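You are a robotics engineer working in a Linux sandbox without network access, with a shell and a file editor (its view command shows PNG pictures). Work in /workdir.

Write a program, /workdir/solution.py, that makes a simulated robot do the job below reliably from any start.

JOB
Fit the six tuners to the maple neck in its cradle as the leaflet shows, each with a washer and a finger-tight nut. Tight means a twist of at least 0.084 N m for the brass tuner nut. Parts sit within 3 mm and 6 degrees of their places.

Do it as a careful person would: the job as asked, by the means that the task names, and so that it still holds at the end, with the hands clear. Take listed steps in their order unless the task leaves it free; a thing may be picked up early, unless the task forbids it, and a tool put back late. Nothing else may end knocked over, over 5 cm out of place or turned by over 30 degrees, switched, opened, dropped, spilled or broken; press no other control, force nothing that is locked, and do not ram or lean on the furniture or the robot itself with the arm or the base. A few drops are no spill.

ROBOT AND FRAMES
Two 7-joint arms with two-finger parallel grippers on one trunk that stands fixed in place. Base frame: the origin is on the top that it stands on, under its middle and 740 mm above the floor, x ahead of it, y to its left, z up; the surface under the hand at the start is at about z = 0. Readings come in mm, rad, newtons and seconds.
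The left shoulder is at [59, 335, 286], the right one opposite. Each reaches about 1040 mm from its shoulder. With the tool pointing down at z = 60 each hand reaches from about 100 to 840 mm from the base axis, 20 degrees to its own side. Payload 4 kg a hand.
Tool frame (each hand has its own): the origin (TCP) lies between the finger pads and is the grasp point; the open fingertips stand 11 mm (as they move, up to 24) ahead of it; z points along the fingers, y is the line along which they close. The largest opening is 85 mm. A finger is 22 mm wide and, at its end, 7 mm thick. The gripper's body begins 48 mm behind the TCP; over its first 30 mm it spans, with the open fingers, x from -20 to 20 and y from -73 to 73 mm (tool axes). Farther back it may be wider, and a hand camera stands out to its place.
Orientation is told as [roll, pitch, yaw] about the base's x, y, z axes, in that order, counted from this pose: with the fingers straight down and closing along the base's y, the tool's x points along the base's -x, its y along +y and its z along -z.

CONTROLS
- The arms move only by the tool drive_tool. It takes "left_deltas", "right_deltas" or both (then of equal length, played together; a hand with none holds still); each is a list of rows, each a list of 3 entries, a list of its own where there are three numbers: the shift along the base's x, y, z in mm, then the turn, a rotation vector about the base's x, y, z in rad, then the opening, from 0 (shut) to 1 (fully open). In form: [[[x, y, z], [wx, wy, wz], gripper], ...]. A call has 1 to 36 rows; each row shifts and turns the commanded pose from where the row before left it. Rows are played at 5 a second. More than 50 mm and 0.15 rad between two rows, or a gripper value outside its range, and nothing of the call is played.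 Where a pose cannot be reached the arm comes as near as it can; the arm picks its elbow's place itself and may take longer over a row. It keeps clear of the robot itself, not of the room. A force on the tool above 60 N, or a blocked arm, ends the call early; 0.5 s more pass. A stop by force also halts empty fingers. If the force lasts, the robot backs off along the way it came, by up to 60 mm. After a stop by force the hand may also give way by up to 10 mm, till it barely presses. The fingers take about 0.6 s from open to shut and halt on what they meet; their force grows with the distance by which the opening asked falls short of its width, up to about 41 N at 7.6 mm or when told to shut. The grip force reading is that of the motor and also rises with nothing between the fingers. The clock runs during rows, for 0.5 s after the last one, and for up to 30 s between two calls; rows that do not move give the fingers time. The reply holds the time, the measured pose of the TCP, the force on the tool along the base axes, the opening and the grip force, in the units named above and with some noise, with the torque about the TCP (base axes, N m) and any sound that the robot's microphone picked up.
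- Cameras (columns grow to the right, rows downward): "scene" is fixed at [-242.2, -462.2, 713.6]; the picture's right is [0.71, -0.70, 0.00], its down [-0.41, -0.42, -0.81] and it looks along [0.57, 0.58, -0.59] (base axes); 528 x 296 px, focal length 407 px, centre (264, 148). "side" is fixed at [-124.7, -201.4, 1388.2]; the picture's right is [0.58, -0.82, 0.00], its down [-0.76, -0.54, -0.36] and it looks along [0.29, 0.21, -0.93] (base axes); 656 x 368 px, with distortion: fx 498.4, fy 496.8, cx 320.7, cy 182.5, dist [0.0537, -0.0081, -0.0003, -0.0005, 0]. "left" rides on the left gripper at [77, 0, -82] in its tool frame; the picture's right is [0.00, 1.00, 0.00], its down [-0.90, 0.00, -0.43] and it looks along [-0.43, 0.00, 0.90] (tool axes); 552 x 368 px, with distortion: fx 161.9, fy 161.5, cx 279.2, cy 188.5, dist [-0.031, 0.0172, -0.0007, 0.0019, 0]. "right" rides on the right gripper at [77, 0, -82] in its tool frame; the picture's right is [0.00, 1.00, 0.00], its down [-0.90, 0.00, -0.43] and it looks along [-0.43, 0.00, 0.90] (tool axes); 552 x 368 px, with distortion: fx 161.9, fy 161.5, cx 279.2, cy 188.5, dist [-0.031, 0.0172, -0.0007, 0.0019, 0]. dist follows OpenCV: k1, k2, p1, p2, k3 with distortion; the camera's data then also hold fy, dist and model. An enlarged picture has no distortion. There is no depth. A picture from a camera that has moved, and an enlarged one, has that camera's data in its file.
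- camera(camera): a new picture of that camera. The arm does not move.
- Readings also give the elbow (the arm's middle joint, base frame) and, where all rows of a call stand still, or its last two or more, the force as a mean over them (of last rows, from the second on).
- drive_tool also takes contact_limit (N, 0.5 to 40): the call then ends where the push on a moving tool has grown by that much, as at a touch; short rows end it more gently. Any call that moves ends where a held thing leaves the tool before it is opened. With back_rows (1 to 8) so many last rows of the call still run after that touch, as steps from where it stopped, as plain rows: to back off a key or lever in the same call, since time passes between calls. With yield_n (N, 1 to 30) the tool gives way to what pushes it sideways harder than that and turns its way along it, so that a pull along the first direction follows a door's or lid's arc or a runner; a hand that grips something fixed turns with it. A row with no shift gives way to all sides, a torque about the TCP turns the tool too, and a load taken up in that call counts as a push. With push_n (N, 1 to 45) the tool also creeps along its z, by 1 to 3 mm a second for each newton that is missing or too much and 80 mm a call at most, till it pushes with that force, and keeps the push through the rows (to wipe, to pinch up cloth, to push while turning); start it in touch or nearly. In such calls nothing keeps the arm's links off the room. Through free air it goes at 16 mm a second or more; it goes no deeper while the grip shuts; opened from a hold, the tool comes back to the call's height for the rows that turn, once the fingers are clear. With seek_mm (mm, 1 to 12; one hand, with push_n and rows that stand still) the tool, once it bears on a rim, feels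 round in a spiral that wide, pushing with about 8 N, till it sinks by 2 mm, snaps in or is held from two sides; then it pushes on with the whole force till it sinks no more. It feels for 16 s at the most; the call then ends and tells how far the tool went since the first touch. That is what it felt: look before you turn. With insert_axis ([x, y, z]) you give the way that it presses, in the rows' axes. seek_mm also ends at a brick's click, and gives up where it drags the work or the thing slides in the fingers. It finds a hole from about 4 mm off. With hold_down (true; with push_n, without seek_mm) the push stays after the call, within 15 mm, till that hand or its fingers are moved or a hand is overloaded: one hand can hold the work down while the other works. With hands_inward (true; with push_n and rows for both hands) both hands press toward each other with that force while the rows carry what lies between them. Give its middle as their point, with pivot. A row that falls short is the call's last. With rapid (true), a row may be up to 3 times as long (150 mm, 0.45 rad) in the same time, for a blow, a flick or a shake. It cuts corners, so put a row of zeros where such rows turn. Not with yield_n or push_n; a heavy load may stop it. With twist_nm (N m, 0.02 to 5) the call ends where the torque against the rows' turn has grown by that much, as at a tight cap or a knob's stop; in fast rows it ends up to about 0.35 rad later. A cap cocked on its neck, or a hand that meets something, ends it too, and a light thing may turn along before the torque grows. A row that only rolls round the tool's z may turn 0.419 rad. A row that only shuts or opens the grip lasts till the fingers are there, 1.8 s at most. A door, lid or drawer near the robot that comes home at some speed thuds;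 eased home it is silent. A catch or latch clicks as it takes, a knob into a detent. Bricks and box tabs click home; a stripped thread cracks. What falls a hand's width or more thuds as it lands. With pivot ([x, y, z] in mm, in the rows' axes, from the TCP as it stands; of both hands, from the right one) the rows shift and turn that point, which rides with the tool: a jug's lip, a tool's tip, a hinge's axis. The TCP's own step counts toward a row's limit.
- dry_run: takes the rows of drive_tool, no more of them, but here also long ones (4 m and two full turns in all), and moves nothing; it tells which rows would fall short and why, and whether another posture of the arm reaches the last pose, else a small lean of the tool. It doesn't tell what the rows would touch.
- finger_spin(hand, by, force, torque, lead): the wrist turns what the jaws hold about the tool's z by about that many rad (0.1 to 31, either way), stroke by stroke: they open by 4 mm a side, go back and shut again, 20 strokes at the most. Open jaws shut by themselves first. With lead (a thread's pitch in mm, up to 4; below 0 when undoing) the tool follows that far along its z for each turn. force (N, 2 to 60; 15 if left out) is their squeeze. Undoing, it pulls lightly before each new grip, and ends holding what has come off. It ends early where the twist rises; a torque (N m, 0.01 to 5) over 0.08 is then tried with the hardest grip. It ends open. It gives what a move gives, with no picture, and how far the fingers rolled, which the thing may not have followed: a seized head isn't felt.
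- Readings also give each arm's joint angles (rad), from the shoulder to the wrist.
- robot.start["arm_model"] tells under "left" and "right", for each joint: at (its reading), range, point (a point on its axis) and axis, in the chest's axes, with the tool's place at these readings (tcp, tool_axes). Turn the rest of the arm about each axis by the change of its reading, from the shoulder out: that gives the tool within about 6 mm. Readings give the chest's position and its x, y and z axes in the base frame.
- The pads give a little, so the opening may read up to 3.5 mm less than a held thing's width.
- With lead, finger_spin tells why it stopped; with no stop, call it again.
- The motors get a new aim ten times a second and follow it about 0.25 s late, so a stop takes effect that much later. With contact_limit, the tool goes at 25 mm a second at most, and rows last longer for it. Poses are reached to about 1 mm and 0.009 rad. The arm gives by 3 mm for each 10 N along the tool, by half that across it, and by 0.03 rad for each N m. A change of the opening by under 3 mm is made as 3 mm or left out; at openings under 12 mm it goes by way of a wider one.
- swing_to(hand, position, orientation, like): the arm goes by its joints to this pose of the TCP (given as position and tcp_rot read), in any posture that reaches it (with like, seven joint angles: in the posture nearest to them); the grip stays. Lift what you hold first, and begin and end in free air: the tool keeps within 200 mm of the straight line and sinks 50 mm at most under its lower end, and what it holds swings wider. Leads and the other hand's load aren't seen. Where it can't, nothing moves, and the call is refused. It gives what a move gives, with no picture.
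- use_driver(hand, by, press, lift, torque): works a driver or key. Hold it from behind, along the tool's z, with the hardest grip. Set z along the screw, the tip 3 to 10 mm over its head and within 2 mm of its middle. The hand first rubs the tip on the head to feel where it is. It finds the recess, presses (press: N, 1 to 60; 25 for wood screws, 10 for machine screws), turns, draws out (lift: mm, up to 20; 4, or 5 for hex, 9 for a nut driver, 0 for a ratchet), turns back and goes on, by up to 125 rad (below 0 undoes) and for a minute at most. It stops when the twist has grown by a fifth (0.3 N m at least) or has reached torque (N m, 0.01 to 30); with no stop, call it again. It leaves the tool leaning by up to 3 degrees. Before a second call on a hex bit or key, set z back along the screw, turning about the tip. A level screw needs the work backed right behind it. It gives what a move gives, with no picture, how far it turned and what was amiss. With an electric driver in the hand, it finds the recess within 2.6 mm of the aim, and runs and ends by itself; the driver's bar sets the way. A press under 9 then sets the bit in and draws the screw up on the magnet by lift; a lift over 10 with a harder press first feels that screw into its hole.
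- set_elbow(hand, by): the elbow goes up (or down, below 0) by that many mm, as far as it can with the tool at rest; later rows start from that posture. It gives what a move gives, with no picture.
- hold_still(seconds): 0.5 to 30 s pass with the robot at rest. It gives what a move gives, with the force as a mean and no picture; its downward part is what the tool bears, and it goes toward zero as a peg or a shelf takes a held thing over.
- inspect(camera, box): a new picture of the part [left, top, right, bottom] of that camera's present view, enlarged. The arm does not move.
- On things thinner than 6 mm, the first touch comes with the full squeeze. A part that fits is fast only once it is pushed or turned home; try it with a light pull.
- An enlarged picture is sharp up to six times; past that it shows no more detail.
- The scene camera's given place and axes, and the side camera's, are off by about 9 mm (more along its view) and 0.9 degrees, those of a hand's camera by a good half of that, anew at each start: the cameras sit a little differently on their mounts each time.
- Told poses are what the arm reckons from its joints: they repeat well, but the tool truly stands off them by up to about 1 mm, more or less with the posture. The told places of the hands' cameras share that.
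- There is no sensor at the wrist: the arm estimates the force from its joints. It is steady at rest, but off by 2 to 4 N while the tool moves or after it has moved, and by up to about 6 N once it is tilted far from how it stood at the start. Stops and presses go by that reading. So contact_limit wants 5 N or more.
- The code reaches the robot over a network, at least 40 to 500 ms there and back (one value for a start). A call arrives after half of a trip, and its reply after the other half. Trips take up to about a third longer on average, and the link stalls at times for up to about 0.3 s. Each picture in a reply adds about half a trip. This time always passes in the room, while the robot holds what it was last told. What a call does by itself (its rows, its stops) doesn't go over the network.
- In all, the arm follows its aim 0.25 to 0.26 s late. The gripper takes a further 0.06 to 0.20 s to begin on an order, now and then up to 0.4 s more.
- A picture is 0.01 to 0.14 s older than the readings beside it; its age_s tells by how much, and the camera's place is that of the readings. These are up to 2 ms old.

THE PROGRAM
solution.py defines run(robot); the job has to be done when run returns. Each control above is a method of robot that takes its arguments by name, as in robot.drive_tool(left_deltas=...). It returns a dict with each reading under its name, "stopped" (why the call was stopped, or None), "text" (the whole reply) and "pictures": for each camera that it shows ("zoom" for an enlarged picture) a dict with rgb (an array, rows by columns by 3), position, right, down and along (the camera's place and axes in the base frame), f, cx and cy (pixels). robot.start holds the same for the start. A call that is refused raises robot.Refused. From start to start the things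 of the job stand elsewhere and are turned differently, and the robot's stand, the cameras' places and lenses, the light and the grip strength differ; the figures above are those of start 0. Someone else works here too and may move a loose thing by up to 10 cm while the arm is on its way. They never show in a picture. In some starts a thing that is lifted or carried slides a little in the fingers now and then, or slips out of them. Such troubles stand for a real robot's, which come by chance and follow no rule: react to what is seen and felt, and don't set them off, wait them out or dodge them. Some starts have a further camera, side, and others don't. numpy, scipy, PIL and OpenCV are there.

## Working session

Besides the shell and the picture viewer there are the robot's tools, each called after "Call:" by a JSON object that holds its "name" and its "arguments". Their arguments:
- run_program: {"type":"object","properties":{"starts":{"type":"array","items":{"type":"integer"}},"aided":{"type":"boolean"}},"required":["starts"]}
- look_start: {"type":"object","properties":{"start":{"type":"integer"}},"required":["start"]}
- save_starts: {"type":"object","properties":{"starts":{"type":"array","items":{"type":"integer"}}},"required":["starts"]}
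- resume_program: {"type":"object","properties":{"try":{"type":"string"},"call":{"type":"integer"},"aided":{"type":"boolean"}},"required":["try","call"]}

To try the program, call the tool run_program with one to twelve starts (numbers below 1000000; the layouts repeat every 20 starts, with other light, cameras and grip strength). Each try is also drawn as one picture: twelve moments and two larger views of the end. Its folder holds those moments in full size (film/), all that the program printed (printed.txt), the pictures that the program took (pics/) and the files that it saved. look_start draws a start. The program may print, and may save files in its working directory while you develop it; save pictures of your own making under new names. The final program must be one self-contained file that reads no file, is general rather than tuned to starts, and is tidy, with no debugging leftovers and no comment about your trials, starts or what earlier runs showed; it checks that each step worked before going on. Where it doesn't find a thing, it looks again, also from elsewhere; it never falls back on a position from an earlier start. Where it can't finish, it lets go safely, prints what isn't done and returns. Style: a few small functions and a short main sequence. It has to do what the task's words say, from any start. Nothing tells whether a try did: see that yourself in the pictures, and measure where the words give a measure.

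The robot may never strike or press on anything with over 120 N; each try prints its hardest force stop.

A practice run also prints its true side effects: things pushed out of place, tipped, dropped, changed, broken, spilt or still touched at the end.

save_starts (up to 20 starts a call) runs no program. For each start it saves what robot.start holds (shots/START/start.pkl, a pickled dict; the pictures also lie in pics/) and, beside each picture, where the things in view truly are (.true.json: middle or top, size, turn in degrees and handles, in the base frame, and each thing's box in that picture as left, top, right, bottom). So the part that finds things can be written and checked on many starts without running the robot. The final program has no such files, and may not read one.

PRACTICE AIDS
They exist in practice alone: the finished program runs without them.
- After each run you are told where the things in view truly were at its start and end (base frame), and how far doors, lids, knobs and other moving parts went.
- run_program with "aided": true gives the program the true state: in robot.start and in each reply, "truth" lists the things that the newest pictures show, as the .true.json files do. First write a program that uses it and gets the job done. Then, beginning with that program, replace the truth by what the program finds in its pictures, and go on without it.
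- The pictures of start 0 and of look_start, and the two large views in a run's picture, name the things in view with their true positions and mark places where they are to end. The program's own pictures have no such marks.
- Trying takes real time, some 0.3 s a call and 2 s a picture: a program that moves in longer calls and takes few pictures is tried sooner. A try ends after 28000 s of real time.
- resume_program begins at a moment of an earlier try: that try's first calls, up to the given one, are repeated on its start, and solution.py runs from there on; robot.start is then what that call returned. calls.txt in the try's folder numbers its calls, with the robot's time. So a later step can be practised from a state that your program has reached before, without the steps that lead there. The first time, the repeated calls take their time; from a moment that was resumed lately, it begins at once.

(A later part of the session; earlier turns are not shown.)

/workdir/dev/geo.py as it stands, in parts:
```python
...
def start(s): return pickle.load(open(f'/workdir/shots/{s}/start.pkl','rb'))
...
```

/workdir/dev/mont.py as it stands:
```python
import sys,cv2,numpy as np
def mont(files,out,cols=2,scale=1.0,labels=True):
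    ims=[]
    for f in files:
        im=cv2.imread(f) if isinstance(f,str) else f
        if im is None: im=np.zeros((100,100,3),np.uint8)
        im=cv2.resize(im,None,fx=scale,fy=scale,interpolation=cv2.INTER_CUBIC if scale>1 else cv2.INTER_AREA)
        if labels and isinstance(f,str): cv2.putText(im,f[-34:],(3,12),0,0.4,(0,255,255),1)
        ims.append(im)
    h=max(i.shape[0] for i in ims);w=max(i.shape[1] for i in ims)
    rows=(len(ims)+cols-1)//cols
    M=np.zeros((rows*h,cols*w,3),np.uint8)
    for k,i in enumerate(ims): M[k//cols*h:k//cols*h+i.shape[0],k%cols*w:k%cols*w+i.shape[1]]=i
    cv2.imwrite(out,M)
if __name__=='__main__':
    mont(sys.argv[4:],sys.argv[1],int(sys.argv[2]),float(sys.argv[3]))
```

```bash
cd /workdir; cat src/i_rings.py src/j_main.py; cat dev/hooks.py; cat dev/build.py
```

```text
# ---------------------------------------------------------------- washers and nuts

Kind = namedtuple('Kind', 'name shape size peg seat release depth play')
WASHERS = Kind('washer', washer_shape, 16., (-21, 0), 1.6, 5.4, 4.5, 2.)  # heights are those of the top face
NUTS = Kind('nut', nut_shape, 13., (21, 4.4), 7.6, 14., 5.5, 11.)
POST_TOP = 19.5  # above the headstock's face
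TILTS = np.array([0, 4, -4, 8, -8, 12, -12, 16, -16, 21, -21]) * DEG
IN_FINGERS = np.array([2, 1, .3, .03, .01, .003])
ANY_HEIGHT = np.array([2, 2, 6, .1, 0, 0])
ON_POST = np.array([.5, .5, 1, .2, 0, 0])


def pegs(bench, kind):
    x, z = kind.peg
    return [bench.rack @ pose(x, y, z) for y in range(-100, 101, 40)]


def foot_of(neck, hole):
    """The place where a post leaves the headstock."""
    return pose(*place(neck, (*hole, 0)))


def sight_posts(bench, view):
    """The neck as this picture shows it."""
    seen = find(view, posts_shape, [bench.neck], 4)
    print('   neck %.2f' % seen.score, six(inv(bench.neck) @ seen.pose)[:3])  #D
    return seen.pose if seen.score > .25 else bench.neck


def sight_on_post(arm, kind, hole):
    """A look at the washer or nut on a post."""
    view = arm.view(place(arm.bench.neck, (*hole, 8)), 90)
    foot = foot_of(sight_posts(arm.bench, view), hole)
    heights, turns = ((0, 2.5, 5, 7.5), (0, 20, 40)) if kind is NUTS else ((0, 4, 8), (0,))
    seen = max((fit(view, kind.shape, foot @ pose(0, 0, kind.seat + z, turn * DEG), ON_POST, 1)
                for z in heights for turn in turns), key=score_of)
    print('   %s on post %.2f' % (kind.name, seen.score), six(inv(foot @ pose(z=kind.seat)) @ seen.pose)[:4])  #D
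    return seen, seen.pose[2, 3] - foot[2, 3] - kind.seat


def take_ring(arm, kind, ring, grip):
    """Picks a washer or a nut up; gives its pose in the hand."""
    arm.opening = kind.size + 11
    arm.bench.use(arm).travel(moved(ring @ grip, UP * 22))
    seen = find(arm.view(ring[:3, 3], 70), kind.shape, [ring], 9, ON_MAT)
    print('   pick %.2f' % seen.score, six(inv(ring) @ seen.pose)[:4])  #D
    if seen.score < .45:
        raise Trouble(f'a {kind.name} is not where it was')
    goal = seen.pose @ grip
    arm.move(moved(goal, UP * 12))
    arm.feel(goal)
    held = inv(arm.pose) @ seen.pose
    arm.grip(0)
    print('   width', arm.width, six(inv(grip) @ inv(held))[:3])  #D
    if abs(arm.width - kind.size) > 3.5:
        raise Trouble(f'the fingers missed a {kind.name}')
    return held


def put_ring(arm, kind, held, goal):
    """Lowers a held washer or nut over its post, down to goal, and lets go."""
    bench = arm.bench
    hover = POST_TOP + 13 + kind.seat - kind.release
    arm.travel(moved(goal @ inv(held), UP * hover))
    for nudge in NUDGES[:5]:
        view = arm.view(place(goal, (0, 0, 15)), 110)
        seen = find(view, kind.shape, [arm.pose @ held], 6, IN_FINGERS)
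        print('   in hand %.2f' % seen.score, six(inv(arm.pose @ held) @ seen.pose)[:3])  #D
        if seen.score < .4:
            raise Trouble(f'a {kind.name} has slid in the fingers')
        held = inv(arm.pose) @ seen.pose
        aim = moved(goal, (sight_posts(bench, view) - bench.neck)[:3, 3]) @ pose(*nudge) @ inv(held)
        arm.move(moved(aim, UP * (hover - 10)))
        short = arm.feel(aim)
        print('   short %.1f' % short)  #D
        if short < 4.5:
            arm.grip(kind.size + 8)
            arm.rise(25)
            return
        arm.move(moved(aim, UP * hover))
    raise Trouble(f'a {kind.name} does not go over its post')


def move_ring(bench, kind, ring, hole):
    foot = foot_of(bench.neck, hole)
    grips = [tool((0, 0, -kind.depth), heading, tilt, kind.size) for heading in HEADINGS[::4] for tilt in TILTS]
    chosen = plan(bench, ring, grips, [foot @ pose(0, 0, kind.release, heading) for heading in HEADINGS])
    if not chosen:
        raise Trouble(f'a {kind.name} is out of reach')
    arm, grip, goal = chosen
    print(kind.name, hole, arm.side, tsix(grip)[3:5], six(goal)[:4], bench.robot.n, bench.readings['t'])  #D
    put_ring(arm, kind, take_ring(arm, kind, ring, grip), goal)
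    if not is_on_post(arm, kind, hole):
        raise Trouble(f'a {kind.name} is not to be seen on its post')


def is_on_post(arm, kind, hole):
    seen, gap = sight_on_post(arm, kind, hole)
    return seen.score > .3 and gap < kind.play


def look_at_post(bench, hole):
    """Brings the left hand's camera to where it has a clear view of a post."""
    arm, foot = bench.left, foot_of(bench.neck, hole)
    stands = [foot @ tool((0, 0, 30), heading, tilt) for tilt in TILTS for heading in HEADINGS]
    stand = cheapest(stands, lambda stand: abs(tilt_of(stand)) + .1 * np.cos(arm.polar(stand)[3]), arm.may_reach)
    if stand is None:
        raise Trouble('a post cannot be looked at')
    arm.opening = 40
    bench.use(arm).travel(stand)
    return arm


def find_stray(bench, kind, near):
    """Looks for a washer or a nut that is not where it should be."""
    def spot(view, point, reach, least):
        found = [fit(view, kind.shape, match.pose, ANY_HEIGHT) for z in (4, 19, 42)
                 for match in search(view, [(kind.shape, guess) for guess in turned(pose(*point[:2], z), range(0, 60, 10))],
                                     pose(*point[:2], z), reach, 8)]
        return distinct(found, least + .1, 12)

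    def is_new(seen):
        known = [ring for rings in bench.spares.values() for ring in rings] + [foot_of(bench.neck, hole) for hole in HOLES]
        return all(apart(seen.pose, ring) > 9 for ring in known)

    return hunt(bench, near, spot, is_new, 90).pose


def fit_ring(bench, kind, hole):
    """Brings a washer or a nut onto the post in this hole."""
    for _ in range(4):
        if succeeds(move_ring, bench, kind, bench.spares[kind].pop(0), hole):
            return
        near = bench.latest.aim[:3, 3]
        if is_on_post(look_at_post(bench, hole), kind, hole):
            return
        bench.spares[kind].insert(0, find_stray(bench, kind, near))
    raise Trouble(f'a {kind.name} cannot be brought onto its post')


def fit_washers(bench):
    def spot(view, point, reach, least):
        return distinct([find(view, rack_shape, turned(pose(*point[:2], 21.6), range(-30, 31)), reach, ON_MAT)], least)

    bench.rack = hunt(bench, bench.rack[:3, 3], spot, size=230).pose
    bench.spares = {kind: pegs(bench, kind) for kind in (WASHERS, NUTS)}
    for hole in HOLES:
        fit_ring(bench, WASHERS, hole)


# ---------------------------------------------------------------- tightening

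SIXTH = 60 * DEG
PITCH = 1.


class Spanner:
    """A hand that works a nut. It swings clockwise about the post, from its start through its stroke."""

    def __init__(self, arm, seat, heading, tilt, stroke):
        self.arm, self.seat, self.stroke, self.angle = arm, seat, stroke, 0.
        self.start = tool((0, 0, -4.8), heading, tilt, NUTS.size)

    def at(self, angle, sink=0.):
        return self.seat @ pose(z=-sink, yaw=-angle) @ self.start

    def way(self, a, b, sink=0.):
        shares = np.linspace(0, 1, int(abs(b - a) / .4) + 2)[1:]
        return [self.at(a + share * (b - a), share * sink) for share in shares]

    def fits(self):
        way = self.way(0, self.stroke)
        return not any(map(self.arm.strain, way)) and self.arm.reaches(self.at(0), then=way)

    def rise(self):
        self.arm.opening = NUTS.size + 8
        self.arm.bench.use(self.arm).travel(self.at(self.angle, -25))

    def straddle(self, nut):
        """Goes down with the open jaws square to the nut's flats."""
        self.angle = (yaw_of(self.start) - yaw_of(nut)) % SIXTH
        self.arm.move(self.at(self.angle, -18))
        if self.arm.feel(self.at(self.angle)) > 2.5:
            raise Trouble('the jaws do not go down round a nut')

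    def turn(self, by, opening):
        """Turns the nut on, as far as the stroke allows; gives the jaws' width."""
        end = min(self.angle + by, self.stroke)
        way = self.way(self.angle, end, .3 + PITCH * (end - self.angle) / (2 * np.pi))
        self.arm.opening, self.angle = opening, end
        if self.arm.drive([self.arm.aim] + way, rapid=True, twist_nm=.9):
            raise Trouble('the hand is held up at a nut')
        print('     stroke', self.arm.width, self.arm.reading('finger_force'), self.arm.reading('torque')[2], '%.1f' % (self.arm.pose - self.at(end))[2, 3])  #D
        return self.arm.width

    def back(self):
        """Opens and swings back by whole sixths, to the next pair of flats."""
        begin = (self.angle + 1e-6) % SIXTH
        self.arm.opening = NUTS.size + 8
        self.arm.drive([self.arm.aim] + self.way(self.angle, begin), rapid=True)
        self.arm.settle(self.at(begin))
        self.angle = begin

    def run_down(self, turns):
        """Spins the nut with a light grip, by so many turns or till the jaws slip on it."""
        for _ in range(int(turns * 2 * np.pi / self.stroke) + 1):
            width = self.turn(self.stroke, NUTS.size - 3)
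            self.back()
            if abs(width - NUTS.size) > .9:
                return

    def snug(self):
        """Turns on with the full grip. The nut is tight once its corners force the jaws apart."""
        narrowest = np.inf
        for _ in range(8):
            if self.angle > self.stroke - .01:
                self.back()
                narrowest = np.inf
            if narrowest == np.inf:
                self.arm.grip(0)
                narrowest = self.arm.width
            width = self.turn(20 * DEG, 0)
            if narrowest > NUTS.size - 1.5 and width > narrowest + .9:
                return True
            narrowest = min(narrowest, width)
        return False


def spanner_for(bench, seat):
    """The most upright hand that can work a nut, with its longest stroke."""
    for tilt, sixths, arm, heading in itertools.product(TILTS, (4, 3, 2, 1), bench.arms, HEADINGS):
        spanner = Spanner(arm, seat, heading, tilt, sixths * SIXTH)
        if not arm.strain(spanner.at(0)) and spanner.fits():
            return spanner
    raise Trouble('a nut is out of reach')


def tighten(bench, hole):
    spanner = spanner_for(bench, foot_of(bench.neck, hole) @ pose(z=NUTS.seat))
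    print('  tighten', spanner.arm.side, tsix(spanner.start)[3:5], round(spanner.stroke / DEG))  #D
    tight = False
    for _ in range(8):
        spanner.rise()
        nut, gap = sight_on_post(spanner.arm, NUTS, hole)
        if tight and gap < 1.5:
            return
        spanner.seat = pose(*nut.pose[:2, 3], spanner.seat[2, 3])
        spanner.straddle(nut.pose)
        if gap > 1.2:
            spanner.run_down(gap / PITCH)
        else:
            tight = spanner.snug()
            spanner.arm.grip(NUTS.size + 8)
    raise Trouble('a nut does not get tight')


def fit_nuts(bench):
    for hole in HOLES:
        fit_ring(bench, NUTS, hole)
        if not any(succeeds(tighten, bench, hole) for _ in range(3)):
            raise Trouble('a nut cannot be tightened')


# ---------------------------------------------------------------- the job

def get_ready(bench):
    for arm in bench.arms[::-1]:
        for distance in (330, 400, 470):
            arm.park(distance)
            if arm.calibrate():
                break
        else:
            raise Trouble(f'the {arm.side} camera does not show the fingers')
    survey(bench)


def run(robot):
    bench = Bench(robot)
    steps = [('finding the parts', get_ready), ('the tuners', fit_tuners), ('the neck', fit_neck),
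             ('the washers', fit_washers), ('the nuts', fit_nuts)]
    while steps and succeeds(steps[0][1], bench):
        save(bench, steps[0][1].__name__)  #D
        steps.pop(0)
    for arm in bench.arms:
        with suppress(Trouble):
            arm.park()
    print('Not done: ' + ', '.join(name for name, _ in steps) if steps else 'All six tuners are fitted.')
# ---- dev hooks
import pickle, time
np.set_printoptions(precision=2,suppress=True,linewidth=170)
LOG=[]; T0=time.time()
def six(T):
    r,p,y=Rotation.from_matrix(T[:3,:3]).as_euler('xyz')/DEG
    return np.r_[T[:3,3],y,p,r]
def tsix(T): return six(T@FLIP)
class Spy:
    def __init__(s,robot): s.r=robot; s.start=robot.start; s.Refused=robot.Refused; s.n=0; s.calls=[]
    def __getattr__(s,name):
        def call(**kw):
            s.n+=1
            try: r=getattr(s.r,name)(**kw)
            except s.Refused as e: print(f'#{s.n} {name} REFUSED',e); raise
            s.calls.append((name,kw,r))
            extra=[l for l in r['text'].split('\n') if not l.startswith(('left_','right_','chest','t:','left joints','right joints'))]
            if name=='dry_run':
                if 'every row' not in r['text']: print(f'#{s.n} dry',r['text'].split('(row')[-1][:60])
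            elif name!='inspect' and (VERBOSE or any('changed by as much' not in e for e in extra)):
                hs=[h for h in('left','right') if h+'_deltas' in kw or kw.get('hand')==h] or ['left','right']
                print(f'#{s.n} {name}',{k:(len(v) if 'deltas' in k else v) for k,v in kw.items()},'t',r.get('t'),*[(h[0],r[h+'_position'],r[h+'_tcp_rot'],'F',r[h+'_force'],'T',r[h+'_torque'],'w',r[h+'_gripper_width'],r[h+'_finger_force']) for h in hs if h+'_position' in r],[e.replace('the force on the tool changed by as much as was asked','contact').split('; the commanded')[0] for e in extra])
            return r
        return call
VERBOSE=False
_view=Arm.view
def _v(self,point,size):
    v=_view(self,point,size); v.n=self.bench.robot.n; v.tool=self.pose; v.width=self.width; v.fits=[]; LOG.append(v); return v
Arm.view=_v
_fit=fit
def fit(view,shape,start,spread,*a,**k):
    s=_fit(view,shape,start,spread,*a,**k)
    if hasattr(view,'fits'): view.fits.append((s.score,s.pose,shape(view.eye(s.pose)),shape.__qualname__.split('.')[0],start))
    return s
def dump(spy):
    out=[dict(n=v.n,rgb=np.round(np.exp(v.image)-20).astype('u1'),camera=v.camera,f=v.focal,cx=v.centre[0]+.5,cy=v.centre[1]+.5,free=np.packbits(v.free,1),tool=v.tool,width=v.width,fits=v.fits) for v in LOG]
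    pickle.dump(out,open('views.pkl','wb'))
    pickle.dump([(n,k,{a:b for a,b in r.items() if a!='pictures'}) for n,k,r in spy.calls],open('calls.pkl','wb'))
main=run
def run(robot):
    import sys,io
    spy=Spy(robot); t=time.time(); OUT=sys.stdout; sys.stdout=BUF=io.StringIO()
    try: main(spy)
    except Exception:
        import traceback; print(' | '.join(l.strip().split(', in ')[-1] for l in traceback.format_exc().split('\n') if l.startswith('  File') or l[:1].strip()))
    dump(spy); sys.stdout=OUT; txt=BUF.getvalue(); open('log.txt','w').write(txt); print(*[l[:170] for l in txt.split('\n') if l[:2] in('Se','No','Al','Tr')][-6:],sep='\n'); print('real',round(time.time()-t),'calls',spy.n)
import base64
def save(b,name):
    b.robot.hold_still(seconds=.5)
    st=dict(call=b.robot.n+BASE,nest=b.nest,neck=b.neck,rack=b.rack,seated=b.seated,leaflet=b.leaflet,extra=getattr(b,'extra',None),spares={k.name:v for k,v in b.spares.items()},
        loose=[(t.score,t.pose,1 if t.shape is TUNERS[1] else -1) for t in b.loose],
        arms=[dict(side=a.side,shoulder=a.shoulder,mount=a.mount,aim=a.aim,opening=a.opening,outward=a.outward,lens={k:(v.shape if k=='rgb' else v) for k,v in a.lens.items()}) for a in b.arms])
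    pickle.dump(st,open(f'state_{name}.pkl','wb')); print('saved',name,'call',st['call'])
BASE=0
def restore(robot):
    global BASE
    st=pickle.loads(base64.b64decode(STATE)); BASE=st['call']
    b=Bench.__new__(Bench); b.robot=robot; b.readings=robot.start
    for k in('nest','neck','rack','seated','leaflet','extra'): setattr(b,k,st[k])
    b.loose=[Sighting(s,p,TUNERS[d]) for s,p,d in st['loose']]
    b.spares={k:st['spares'][k.name] for k in(WASHERS,NUTS) if k.name in st.get('spares',{})}
    arms=[]
    for d in st['arms']:
        a=Arm.__new__(Arm); a.__dict__.update(d); a.bench=b; a.lens['rgb']=np.zeros(a.lens['rgb'],'u1'); arms.append(a)
    b.left,b.right=b.arms=tuple(arms); b.latest=b.left
    return b
import glob,sys,base64,pickle
def text(extra=(),final=False):
    out=''.join(open(f).read() for f in sorted(glob.glob('/workdir/src/*.py')))
    keep,drop=('  #F','  #D') if final else ('  #D','  #F')
    out='\n'.join(l[:-4] if l.endswith(keep) else l for l in out.split('\n') if not l.endswith(drop))
    for f in extra:
        if f.endswith('.pkl'):
            raw=open(f,'rb').read(); out+='\nSTATE=%r\n'%base64.b64encode(raw); print('resume at call',pickle.loads(raw)['call'])
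        else: out+='\n'+open(f).read()
    return out
if __name__=='__main__':
    open('/workdir/solution.py','w').write((text(final=True) if sys.argv[1:]==['final'] else text(sys.argv[1:])).rstrip()+'\n')
```

```bash
cd /workdir; python3 - <<'E'
import pickle,numpy as np
s=pickle.load(open('shots/0/start.pkl','rb'))
print(s.keys())
for k,v in s['arm_model']['left'].items(): print(k,v)
print(s['chest position'],s['chest axes'])
E
for r in 0 16 3 8 9; do echo == $r; tail -12 runs/028_start$r/log.txt | cut -c1-260; done
```

```text
dict_keys(['stopped', 'text', 't', 'left_position', 'left_tcp_rot', 'left_force', 'left_torque', 'left_gripper_width', 'left_finger_force', 'left_joint angles', 'left_elbow', 'right_position', 'right_tcp_rot', 'right_force', 'right_torque', 'right_gripper_width', 'right_finger_force', 'right_joint angles', 'right_elbow', 'chest position', 'chest axes', 'pictures', 'arm_model'])
at [-0.23213, 0.25918, -0.73286, 1.68704, 0.18099, 1.26519, 2.60298]
range [[-3.05433, 3.05433], [-2.19911, 2.19911], [-3.05433, 3.05433], [0.03491, 2.53073], [-3.05433, 3.05433], [-2.04204, 2.04204], [-3.05433, 3.05433]]
point [[60.0, 330.0, -128.3], [58.8, 335.2, 0.0], [109.8, 353.8, 203.4], [159.3, 360.7, 407.8], [327.0, 253.1, 346.1], [413.6, 201.1, 314.2], [413.4, 201.0, 146.8]]
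axis [[0.0, 0.0, -1.0], [-0.23, 0.9732, 0.0], [0.2494, 0.059, 0.9666], [0.4584, 0.8721, -0.1715], [0.8184, -0.4894, -0.3013], [0.5132, 0.8582, 0.0001], [-0.0003, 0.0003, -1.0]]
slides [False, False, False, False, False, False, False]
tcp [413.4, 201.1, 4.7]
tool_axes [[-1.0, 0.0004, 0.0003], [0.0004, 1.0, 0.0003], [-0.0003, 0.0003, -1.0]]
[0.2, -0.2, 285.8] [[1.0, 0.0, 0.0], [0.0, 1.0, 0.0], [0.0, 0.0, 1.0]]
== 0
tuner [312.37 317.28   0.   -45.44] right [180.  -0.] [228.54 254.15  14.    -0.  ]
   pick 0.74 [-0.9  -0.33  0.    0.48  0.    0.  ]
   width 9.2
   in hand 0.72 [ 0.25  0.22  0.02 -0.29  0.01  0.09] nest 0.56 [0.7  0.79 0.49]
   short 1.9
   set 0.77 [ 0.17  0.25  0.26 -0.32  0.56 -0.22]
tuner [140.89 384.39   0.   119.08] left [-135.   33.] [184.54 254.16  14.   180.  ]
   pick 0.60 [ 1.51 -0.17  0.    1.55  0.    0.  ]
   width 8.5
UNWIND [-0.604, 0.476, -0.508, 2.416, 2.943, -0.773, -0.531]
#85 swing_to REFUSED it found no way there; nothing moved
Traceback (most recent call last): | run | run | succeeds | fit_tuners | succeeds | fit_tuner | seat_tuner | travel | unwind | call | call | _answer | Refused: it found no way there; nothing moved
== 16
saved get_ready call 41
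count: nest 0.78 [] 6
tuner [ 280.85  572.      0.   -131.26] left [-165.    0.] [135.73 597.5   14.   179.88]
   pick 0.74 [ 1.66  0.81  0.   -0.43  0.    0.  ]
   width 9.0
UNWIND [1.388, -0.295, 2.697, 2.34, 0.241, 0.536, -2.281]
#55 swing_to REFUSED it found no way there; nothing moved
Traceback (most recent call last): | run | run | succeeds | fit_tuners | succeeds | fit_tuner | seat_tuner | travel | unwind | call | call | _answer | Refused: it found no way there; nothing moved
== 3
count: nest 0.82 [(1, -1)] 4
   hunt 0.67 [138.53 302.53   9.85 -73.33  -2.3   91.17]
   hunt 0.47 [217.14 326.03   9.01  22.4  -86.66  61.8 ]
#133 drive_tool {'left_deltas': 22} t 337.2 ('l', [6.5, 52.8, 199.4], [-0.007, -0.002, -2.206], 'F', [1.4, -2.3, 1.0], 'T', [0.23, 0.39, 0.06], 'w', 85.0, 0.0) ["left hand out of reach, approached as far as the arm can: row 20 (row 20: the arm would meet the r
UNWIND [-0.305, -0.742, -1.323, 2.129, -0.745, 1.325, -1.642]
#136 drive_tool {'left_deltas': 31} t 360.8 ('l', [170.3, 585.2, 227.8], [0.002, 0.002, -1.787], 'F', [-0.2, -4.7, 1.1], 'T', [0.66, 0.03, 0.07], 'w', 85.0, 0.1) ['left hand out of reach, approached as far as the arm can: row 23 (row 23: joint 1 at its end (1 
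    [-1.388, 0.473, 0.017, 1.496, -0.007, 1.176, 0.009] 0.906037565334308
#140 drive_tool {'left_deltas': 30} t 389.0 ('l', [-7.8, 65.1, 200.3], [-0.003, -0.002, -2.339], 'F', [1.1, -1.5, 0.1], 'T', [0.18, 0.19, -0.02], 'w', 85.0, 0.0) ["left hand out of reach, approached as far as the arm can: row 27 (row 27: the arm would meet the
   hunt 0.56 [448.2  192.3    7.3   -6.7  -85.48  95.8 ]
#158 drive_tool {'left_deltas': 36} t 472.7 ('l', [7.1, -61.4, 200.2], [0.005, -0.004, -2.021], 'F', [0.3, -3.2, 1.9], 'T', [0.42, 0.03, 0.06], 'w', 85.0, 0.1) ["left hand out of reach, approached as far as the arm can: row 3 (row 3: the arm would meet the rob
#159 drive_tool REFUSED row 1 steps farther than a row can; nothing moved
Traceback (most recent call last): | run | run | succeeds | fit_tuners | count_tuners | hunt | look | travel | drive | drive | call | call | _answer | Refused: row 1 steps farther than a row can; nothing moved
== 8
UNWIND [1.031, -0.25, 2.035, 1.991, 0.258, 1.052, -0.25]
    [-1.361, 0.468, 0.052, 1.501, -0.019, 1.175, 0.016] 0.6328553642210931
#21 drive_tool {'left_deltas': 24} t 74.1 ('l', [40.2, -2.4, 276.1], [0.0, 0.0, 1.709], 'F', [1.4, -0.1, 0.4], 'T', [0.06, 0.31, 0.03], 'w', 85.2, 0.0) ["left hand out of reach, approached as far as the arm can: row 22 (row 22: the arm would meet the robot's b
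UNWIND [-0.497, -0.312, -1.778, 1.833, -0.321, 1.258, 0.244]
    [-1.377, 0.468, 0.03, 1.501, -0.009, 1.173, 0.005] 0.7307589729207312
#28 drive_tool {'left_deltas': 29} t 124.1 ('l', [31.8, 33.6, 277.9], [-0.004, -0.002, 1.676], 'F', [1.5, 0.3, -0.7], 'T', [0.04, 0.36, 0.1], 'w', 85.2, 0.1) ["left hand out of reach, approached as far as the arm can: row 25 (row 25: the arm would meet the rob
Setback: the left hand did not get to its place.
# 28 124.1
Not done: finding the parts, the tuners, the neck, the washers, the nuts
== 9
   in hand 0.62 [-0.13  0.19  0.15  0.06 -0.02  0.08] nest 0.52 [ 0.78 -0.77  0.06]
   short 2.1
   set 0.73 [ 0.23  0.46  0.29 -0.   -0.1  -0.18]
count: nest 0.73 [(1, -1), (1, 0), (1, 1), (-1, -1), (-1, 0), (-1, 1)] 0
saved fit_tuners call 231
   hunt 0.88 [433.8  258.77  14.5   -0.36   0.     0.  ] 0.90 [434.15 258.62  14.5   -0.38   0.     0.  ]
neck 0.88 [433.7  259.31  15.34  -0.43   0.     0.  ] [-2.68 -0.22  0.84 -0.    0.    0.  ]
   grips [   0.   -117.14   17.39  -90.     20.      0.  ] [  -0.   -400.     14.89   90.     -0.      0.  ]
   nest 0.75 [0.93 1.09 1.14 0.08 0.   0.  ]
   neck near 0.90 [ 1.56 -0.14  0.2   0.09  0.    0.  ]
#249 drive_tool REFUSED give rows for one hand, or as many for the one as for the other
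Traceback (most recent call last): | run | run | succeeds | fit_neck | succeeds | move_neck | take_neck | drive | call | call | _answer | Refused: give rows for one hand, or as many for the one as for the other
```

```bash
cd /workdir; cat dev/calls.py | head -30; python3 - <<'E'
import pickle,numpy as np
np.set_printoptions(precision=2,suppress=True,linewidth=200)
for r,k in ((16,9),(0,9)):
    c=pickle.load(open(f'runs/028_start{r}/calls.pkl','rb'))
    print(r)
    for n,kw,rep in [x for x in c if x[0]=='drive_tool'][-k:]:
        print(n,len(kw.get('left_deltas',[])),rep['left_position'],rep['left_tcp_rot'],rep['left_joint angles'],(rep['stopped'] or '')[:50])
d=[x for x in c if x[0]=='dry_run'][-1]
print({k:str(v)[:400] for k,v in d[2].items()})
E
```

```text
import pickle,sys,numpy as np
np.set_printoptions(precision=2,suppress=True,linewidth=200)
C=pickle.load(open(f'/workdir/runs/{sys.argv[1]}/calls.pkl','rb')); h=sys.argv[2]
a,b=map(int,sys.argv[3].split('-'))
for i,(n,k,r) in enumerate(C,1):
    if a<=i<=b and n not in('inspect','dry_run'):
        d=k.get(h+'_deltas')
        s=(len(d),np.sum([x[0] for x in d],0),np.sum([x[1] for x in d],0),round(d[-1][2]*85,1)) if d else ()
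        print(i,n[:5],*s,*[f'{a}={b}' for a,b in k.items() if 'deltas' not in a],'|t',r['t'],*r[h+'_position'],'yaw',r[h+'_tcp_rot'][2],'F',*r[h+'_force'],'Tz',r[h+'_torque'][2],'w',r[h+'_gripper_width'],r[h+'_finger_force'],(r['stopped'] or '')[:60])
16
drive_tool 23 [281.2, 571.4, 110.6] [-0.002, 0.003, 1.106] [1.374, -1.084, 1.513, 2.203, 1.134, 1.332, 1.639] 
drive_tool 1 [281.6, 571.6, 80.4] [-0.002, 0.004, 1.108] [1.4, -1.133, 1.588, 2.234, 1.223, 1.292, 1.595] 
drive_tool 1 [280.5, 572.2, 82.4] [0.004, -0.003, 1.106] [1.4, -1.124, 1.585, 2.239, 1.223, 1.293, 1.59] 
drive_tool 1 [279.9, 570.3, 73.0] [0.004, -0.004, 1.108] [1.41, -1.138, 1.607, 2.253, 1.251, 1.281, 1.567] 
drive_tool 10 [279.8, 570.3, 37.3] [0.003, -0.004, 1.106] [1.438, -1.204, 1.696, 2.279, 1.367, 1.246, 1.515] 
drive_tool 1 [279.6, 570.4, 37.4] [0.003, -0.004, 1.106] [1.438, -1.204, 1.696, 2.279, 1.367, 1.246, 1.515] 
drive_tool 36 [151.9, 594.6, 112.1] [0.0, -0.012, -0.438] [1.302, -0.33, 2.513, 2.33, 0.339, 0.569, -1.754] 
drive_tool 6 [135.2, 598.5, 111.8] [0.007, -0.007, 0.26] [1.388, -0.295, 2.697, 2.34, 0.241, 0.536, -2.281] 
drive_tool 17 [143.0, 802.8, 230.6] [0.005, -0.007, -1.74] [1.096, -0.665, 2.098, 1.515, 0.578, 1.306, -0.463] 
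0
drive_tool 16 [153.5, 381.1, 113.9] [0.0, 0.578, -0.279] [0.328, 0.417, 0.45, 2.456, 0.061, 0.843, -2.779] 
drive_tool 1 [153.4, 381.0, 85.3] [-0.004, 0.578, -0.281] [0.295, 0.525, 0.426, 2.48, 0.019, 0.716, -2.744] 
drive_tool 1 [152.9, 383.4, 76.4] [-0.004, 0.576, -0.255] [0.265, 0.559, 0.422, 2.484, -0.002, 0.677, -2.726] 
drive_tool 1 [153.2, 381.9, 74.7] [-0.002, 0.576, -0.255] [0.267, 0.564, 0.419, 2.485, -0.007, 0.672, -2.728] 
drive_tool 10 [153.4, 382.0, 38.5] [0.003, 0.583, -0.243] [0.215, 0.703, 0.351, 2.491, -0.049, 0.531, -2.726] 
drive_tool 1 [153.4, 382.0, 38.7] [0.002, 0.581, -0.244] [0.215, 0.703, 0.351, 2.491, -0.049, 0.531, -2.726] 
drive_tool 36 [277.0, 213.5, 112.3] [0.003, 0.581, 1.351] [-0.787, 0.559, -0.796, 2.414, 2.787, -0.51, -0.981] 
drive_tool 5 [195.8, 262.7, 111.8] [0.005, 0.587, 0.801] [-0.604, 0.476, -0.508, 2.416, 2.943, -0.773, -0.531] 
drive_tool 30 [144.3, 801.1, 229.4] [0.002, 0.002, -1.738] [-0.792, 0.609, 1.009, 1.531, 2.611, -1.293, -2.679] 
{'stopped': 'None', 'text': 'every row is in reach', 'every row is in reach': '', 'truth': "[{'name': 'fretted maple neck', 'centre': [415.0, 75.0, 15.0], 'size': [619.0, 78.0, 30.0], 'yaw': -89.0, 'tilt': 0, 'foot_top_z': [0.0, 30.0]}, {'name': 'bass side tuner', 'centre': [247.0, 251.0, 36.0], 'size': [26.0, 53.0, 44.0], 'yaw': -91.0, 'tilt': 0, 'foot_top_z': [14.0, 59.0]}, {'name': 'tuner washer', 'centre': [296.0, 123.0, 21.0], 'size': [16.0, 16.0, 2.0], 'yaw': -93.0, 'tilt': 0, 'foo"}
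```

View /workdir/start0/pics/000_side.png

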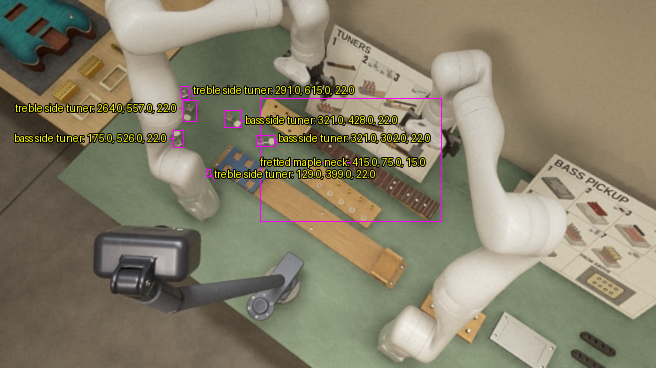

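```bash
cd /workdir; ls runs/028_start17 runs/028_start17/film | head -40; cat dev/core.py | cut -c1-220; cat dev/show.py | cut -c1-220
```

```text
runs/028_start17:
calls.pkl
calls.txt
film
film.png
log.txt
pics
printed.txt
solution.py
state_fit_neck.pkl
state_fit_nuts.pkl
state_fit_tuners.pkl
state_fit_washers.pkl
state_get_ready.pkl
views.pkl

runs/028_start17/film:
00_0s.png
01_50s.png
02_98s.png
03_158s.png
04_225s.png
05_318s.png
06_437s.png
07_611s.png
08_798s.png
09_987s.png
10_1157s.png
11_1318s.png
import sys; sys.path.insert(0,'/workdir/dev')
import build as _b, pickle, json, glob, time
exec(compile(_b.text(),'solution','exec'),globals())
from mont import mont
np.set_printoptions(precision=2,suppress=True,linewidth=170)
def six(T):
    r,p,y=Rotation.from_matrix(T[:3,:3]).as_euler('xyz')/DEG
    return np.r_[T[:3,3],y,p,r]
def rgb(view): return np.clip(np.exp(view.image)-20,0,255).astype('u1')
def draw(view,sights,scale=1.5,text='',gamma=.8):
    im=(255*(rgb(view)[...,::-1]/255)**gamma).astype('u1')
    im=cv2.resize(im,None,fx=scale,fy=scale,interpolation=cv2.INTER_CUBIC)
    for s in sights:
        px=view.pixels(s.pose,s.shape(view.eye(s.pose)))[:,0]
        for u in px:
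            if abs(u).max()<3000: cv2.circle(im,tuple(int(a) for a in ((u+.5)*scale-.5)*16),16,(0,0,255),-1,cv2.LINE_AA,4)
        u=px.mean(0)*scale
        if abs(u).max()<3000: cv2.putText(im,'%.2f'%s.score,(int(u[0]),int(u[1])),0,.45,(255,255,0),1)
    cv2.putText(im,text,(3,14),0,.45,(0,255,255),1)
    return im
def views(run):
    out=[]
    for d in pickle.load(open(f'/workdir/runs/{run}/views.pkl','rb')):
        v=View(d,d['camera']); hide_hand(v,d['tool'],d['width']); v.n=d['n']; v.tool=d['tool']; v.width=d['width']; v.fits=d['fits']; out.append(v)
    return out
def overlay(v,least=.3,scale=1.):
    S=[Sighting(s,p,(lambda e:lambda eye:e)(e)) for s,p,e,name,st in v.fits if s>least]
    im=draw(v,S,scale,'#%d'%v.n)
    c=cv2.findContours(cv2.resize(v.free,None,fx=scale,fy=scale,interpolation=0),cv2.RETR_LIST,cv2.CHAIN_APPROX_SIMPLE)[0]; cv2.drawContours(im,c,-1,(255,128,0),1)
    return im
from core import *
# show.py RUN cols scale least [call numbers or a-b]
run=sys.argv[1]; sel=set()
for a in sys.argv[5:]:
    sel|=set(range(int(a.split('-')[0]),int(a.split('-')[-1])+1))
mont([overlay(v,float(sys.argv[4]),float(sys.argv[3])) for v in views(run) if not sel or v.n in sel],'/workdir/view/a.png',int(sys.argv[2]),1)
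```

```bash
cd /workdir; grep -n "saved fit_neck" -A40 runs/028_start6/log.txt | cut -c1-200; cat runs/028_start6/printed.txt | tail -5 | cut -c1-300; python3 - <<'E'
import pickle,numpy as np
for r in (0,1,2,3,4,5,6,7,8,9,16,17):
    c=pickle.load(open(f'/workdir/runs/028_start{r}/calls.pkl','rb'))
    T=[(i,x[2]['truth']) for i,x in enumerate(c,1) if 'truth' in x[2]]
    last={}
    for i,t in T:
        for d in t:
            if d['name'] in('fretted maple neck',) or 'rack' in d['name'] or 'board' in d['name'] or 'cradle' in d['name']:
                p=np.array(d['centre'])
                if d['name'] in last and np.linalg.norm(p-last[d['name']])>8 and abs(p[2]-last[d['name']][2])<2 and p[2]<20: print(r,i,d['name'],last[d['name']],p)
                last[d['name']]=p
    if r==0: print({d['name'] for i,t in T for d in t})
E
```

```text
56:saved fit_neck call 192
57-   hunt 0.79 [362.05  35.68  21.6    2.08   0.     0.  ] 0.64 [362.02  35.89  21.6    2.12   0.     0.  ]
58-washer (-22, -42) right [180.  -0.] [234.39 305.72  45.31   0.  ] 199 345.7
59-   pick 0.07 [-1.36  5.31  0.    0.82]
60-Setback: a washer is not where it was.
61-# 203 355.5
62-   neck 0.62 [ 1.29 -0.53 -0.4 ]
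63-   washer on post 0.22 [ 0.33 -0.12 -1.04 -0.78]
64-#211 drive_tool {'left_deltas': 13} t 374.4 ('l', [308.8, 47.9, 191.3], [0.0, -0.024, 2.182], 'F', [-0.1, 0.2, 0.2], 'T', [-0.05, -0.12, 0.07], 'w', 85.3, 0.1) ['left hand out of reach, approached 
65-UNWIND [3.061, -0.806, 1.628, 1.916, 0.827, 1.312, -0.744]
66-    [-1.368, 0.468, 0.042, 1.503, -0.016, 1.171, 0.012] 0.7187705575732556
67-   hunt 0.82 [336.28 173.61  32.32   9.98   0.     0.  ] 0.84 [335.83 173.44  23.74  40.57   0.     0.  ]
68-washer (-22, -42) left [-120.   12.] [234.39 305.72  45.31  90.  ] 243 444.7
69-   pick 0.66 [ 0.45  1.15  0.   -0.69]
70-   width 15.5 [ 0.04  0.   -0.64]
71-#250 drive_tool {'left_deltas': 10} t 458.6 ('l', [239.3, 303.0, 112.7], [0.004, 0.206, -0.508], 'F', [0.2, 0.4, 1.6], 'T', [-0.1, 0.02, 0.03], 'w', 0.0, 27.1) ['stopped in row 10 (left hand): the 
72-Setback: a part slipped out of the fingers.
73-# 250 458.6
74-   neck 0.56 [ 0.62 -0.65 -0.75]
75-   washer on post 0.20 [ 0.34 -0.27 -1.01  0.08]
76-   hunt 0.87 [251.04 316.64  41.84  39.71   0.     0.  ] 0.81 [250.84 316.71  42.17  20.61   0.     0.  ]
77-washer (-22, -42) right [180.  -0.] [234.39 305.72  45.31   0.  ] 264 479.6
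78-   pick 0.71 [ 0.43 -0.09  0.   -1.11]
79-   width 0.0 [ 0.5   0.16 -1.49]
80-Setback: the fingers missed a washer.
81-# 273 514.0
82-   neck 0.58 [ 0.62 -0.53 -0.49]
83-   washer on post 0.21 [ 0.35 -0.3  -0.98  0.15]
84-   hunt 0.79 [250.69 315.44  42.61  40.14   0.     0.  ] 0.85 [250.39 315.96  41.84  29.69   0.     0.  ]
85-washer (-22, -42) right [180.  -0.] [234.39 305.72  45.31   0.  ] 292 562.0
86-   pick 0.74 [ 1.08  0.92  0.   -0.16]
87-   width 0.0 [ 0.17 -0.26 -1.81]
88-Setback: the fingers missed a washer.
89-# 301 596.8
90-   neck 0.61 [ 0.52 -0.44 -0.25]
91-   washer on post 0.21 [ 0.32 -0.31 -1.   -0.89]
92-   hunt 0.78 [250.87 315.22  41.99  40.15   0.     0.  ] 0.81 [250.74 315.56  42.4   49.68   0.     0.  ]
93-Setback: a washer cannot be brought onto its post.
94-# 317 637.4
95-Not done: the washers, the nuts
Setback: the fingers missed a washer.
Setback: the fingers missed a washer.
Setback: a washer cannot be brought onto its post.
Not done: the washers, the nuts
real 371 calls 321
{'tuner washer', 'bass side tuner', 'brass tuner nut', 'fretted maple neck', 'treble side tuner'}
```

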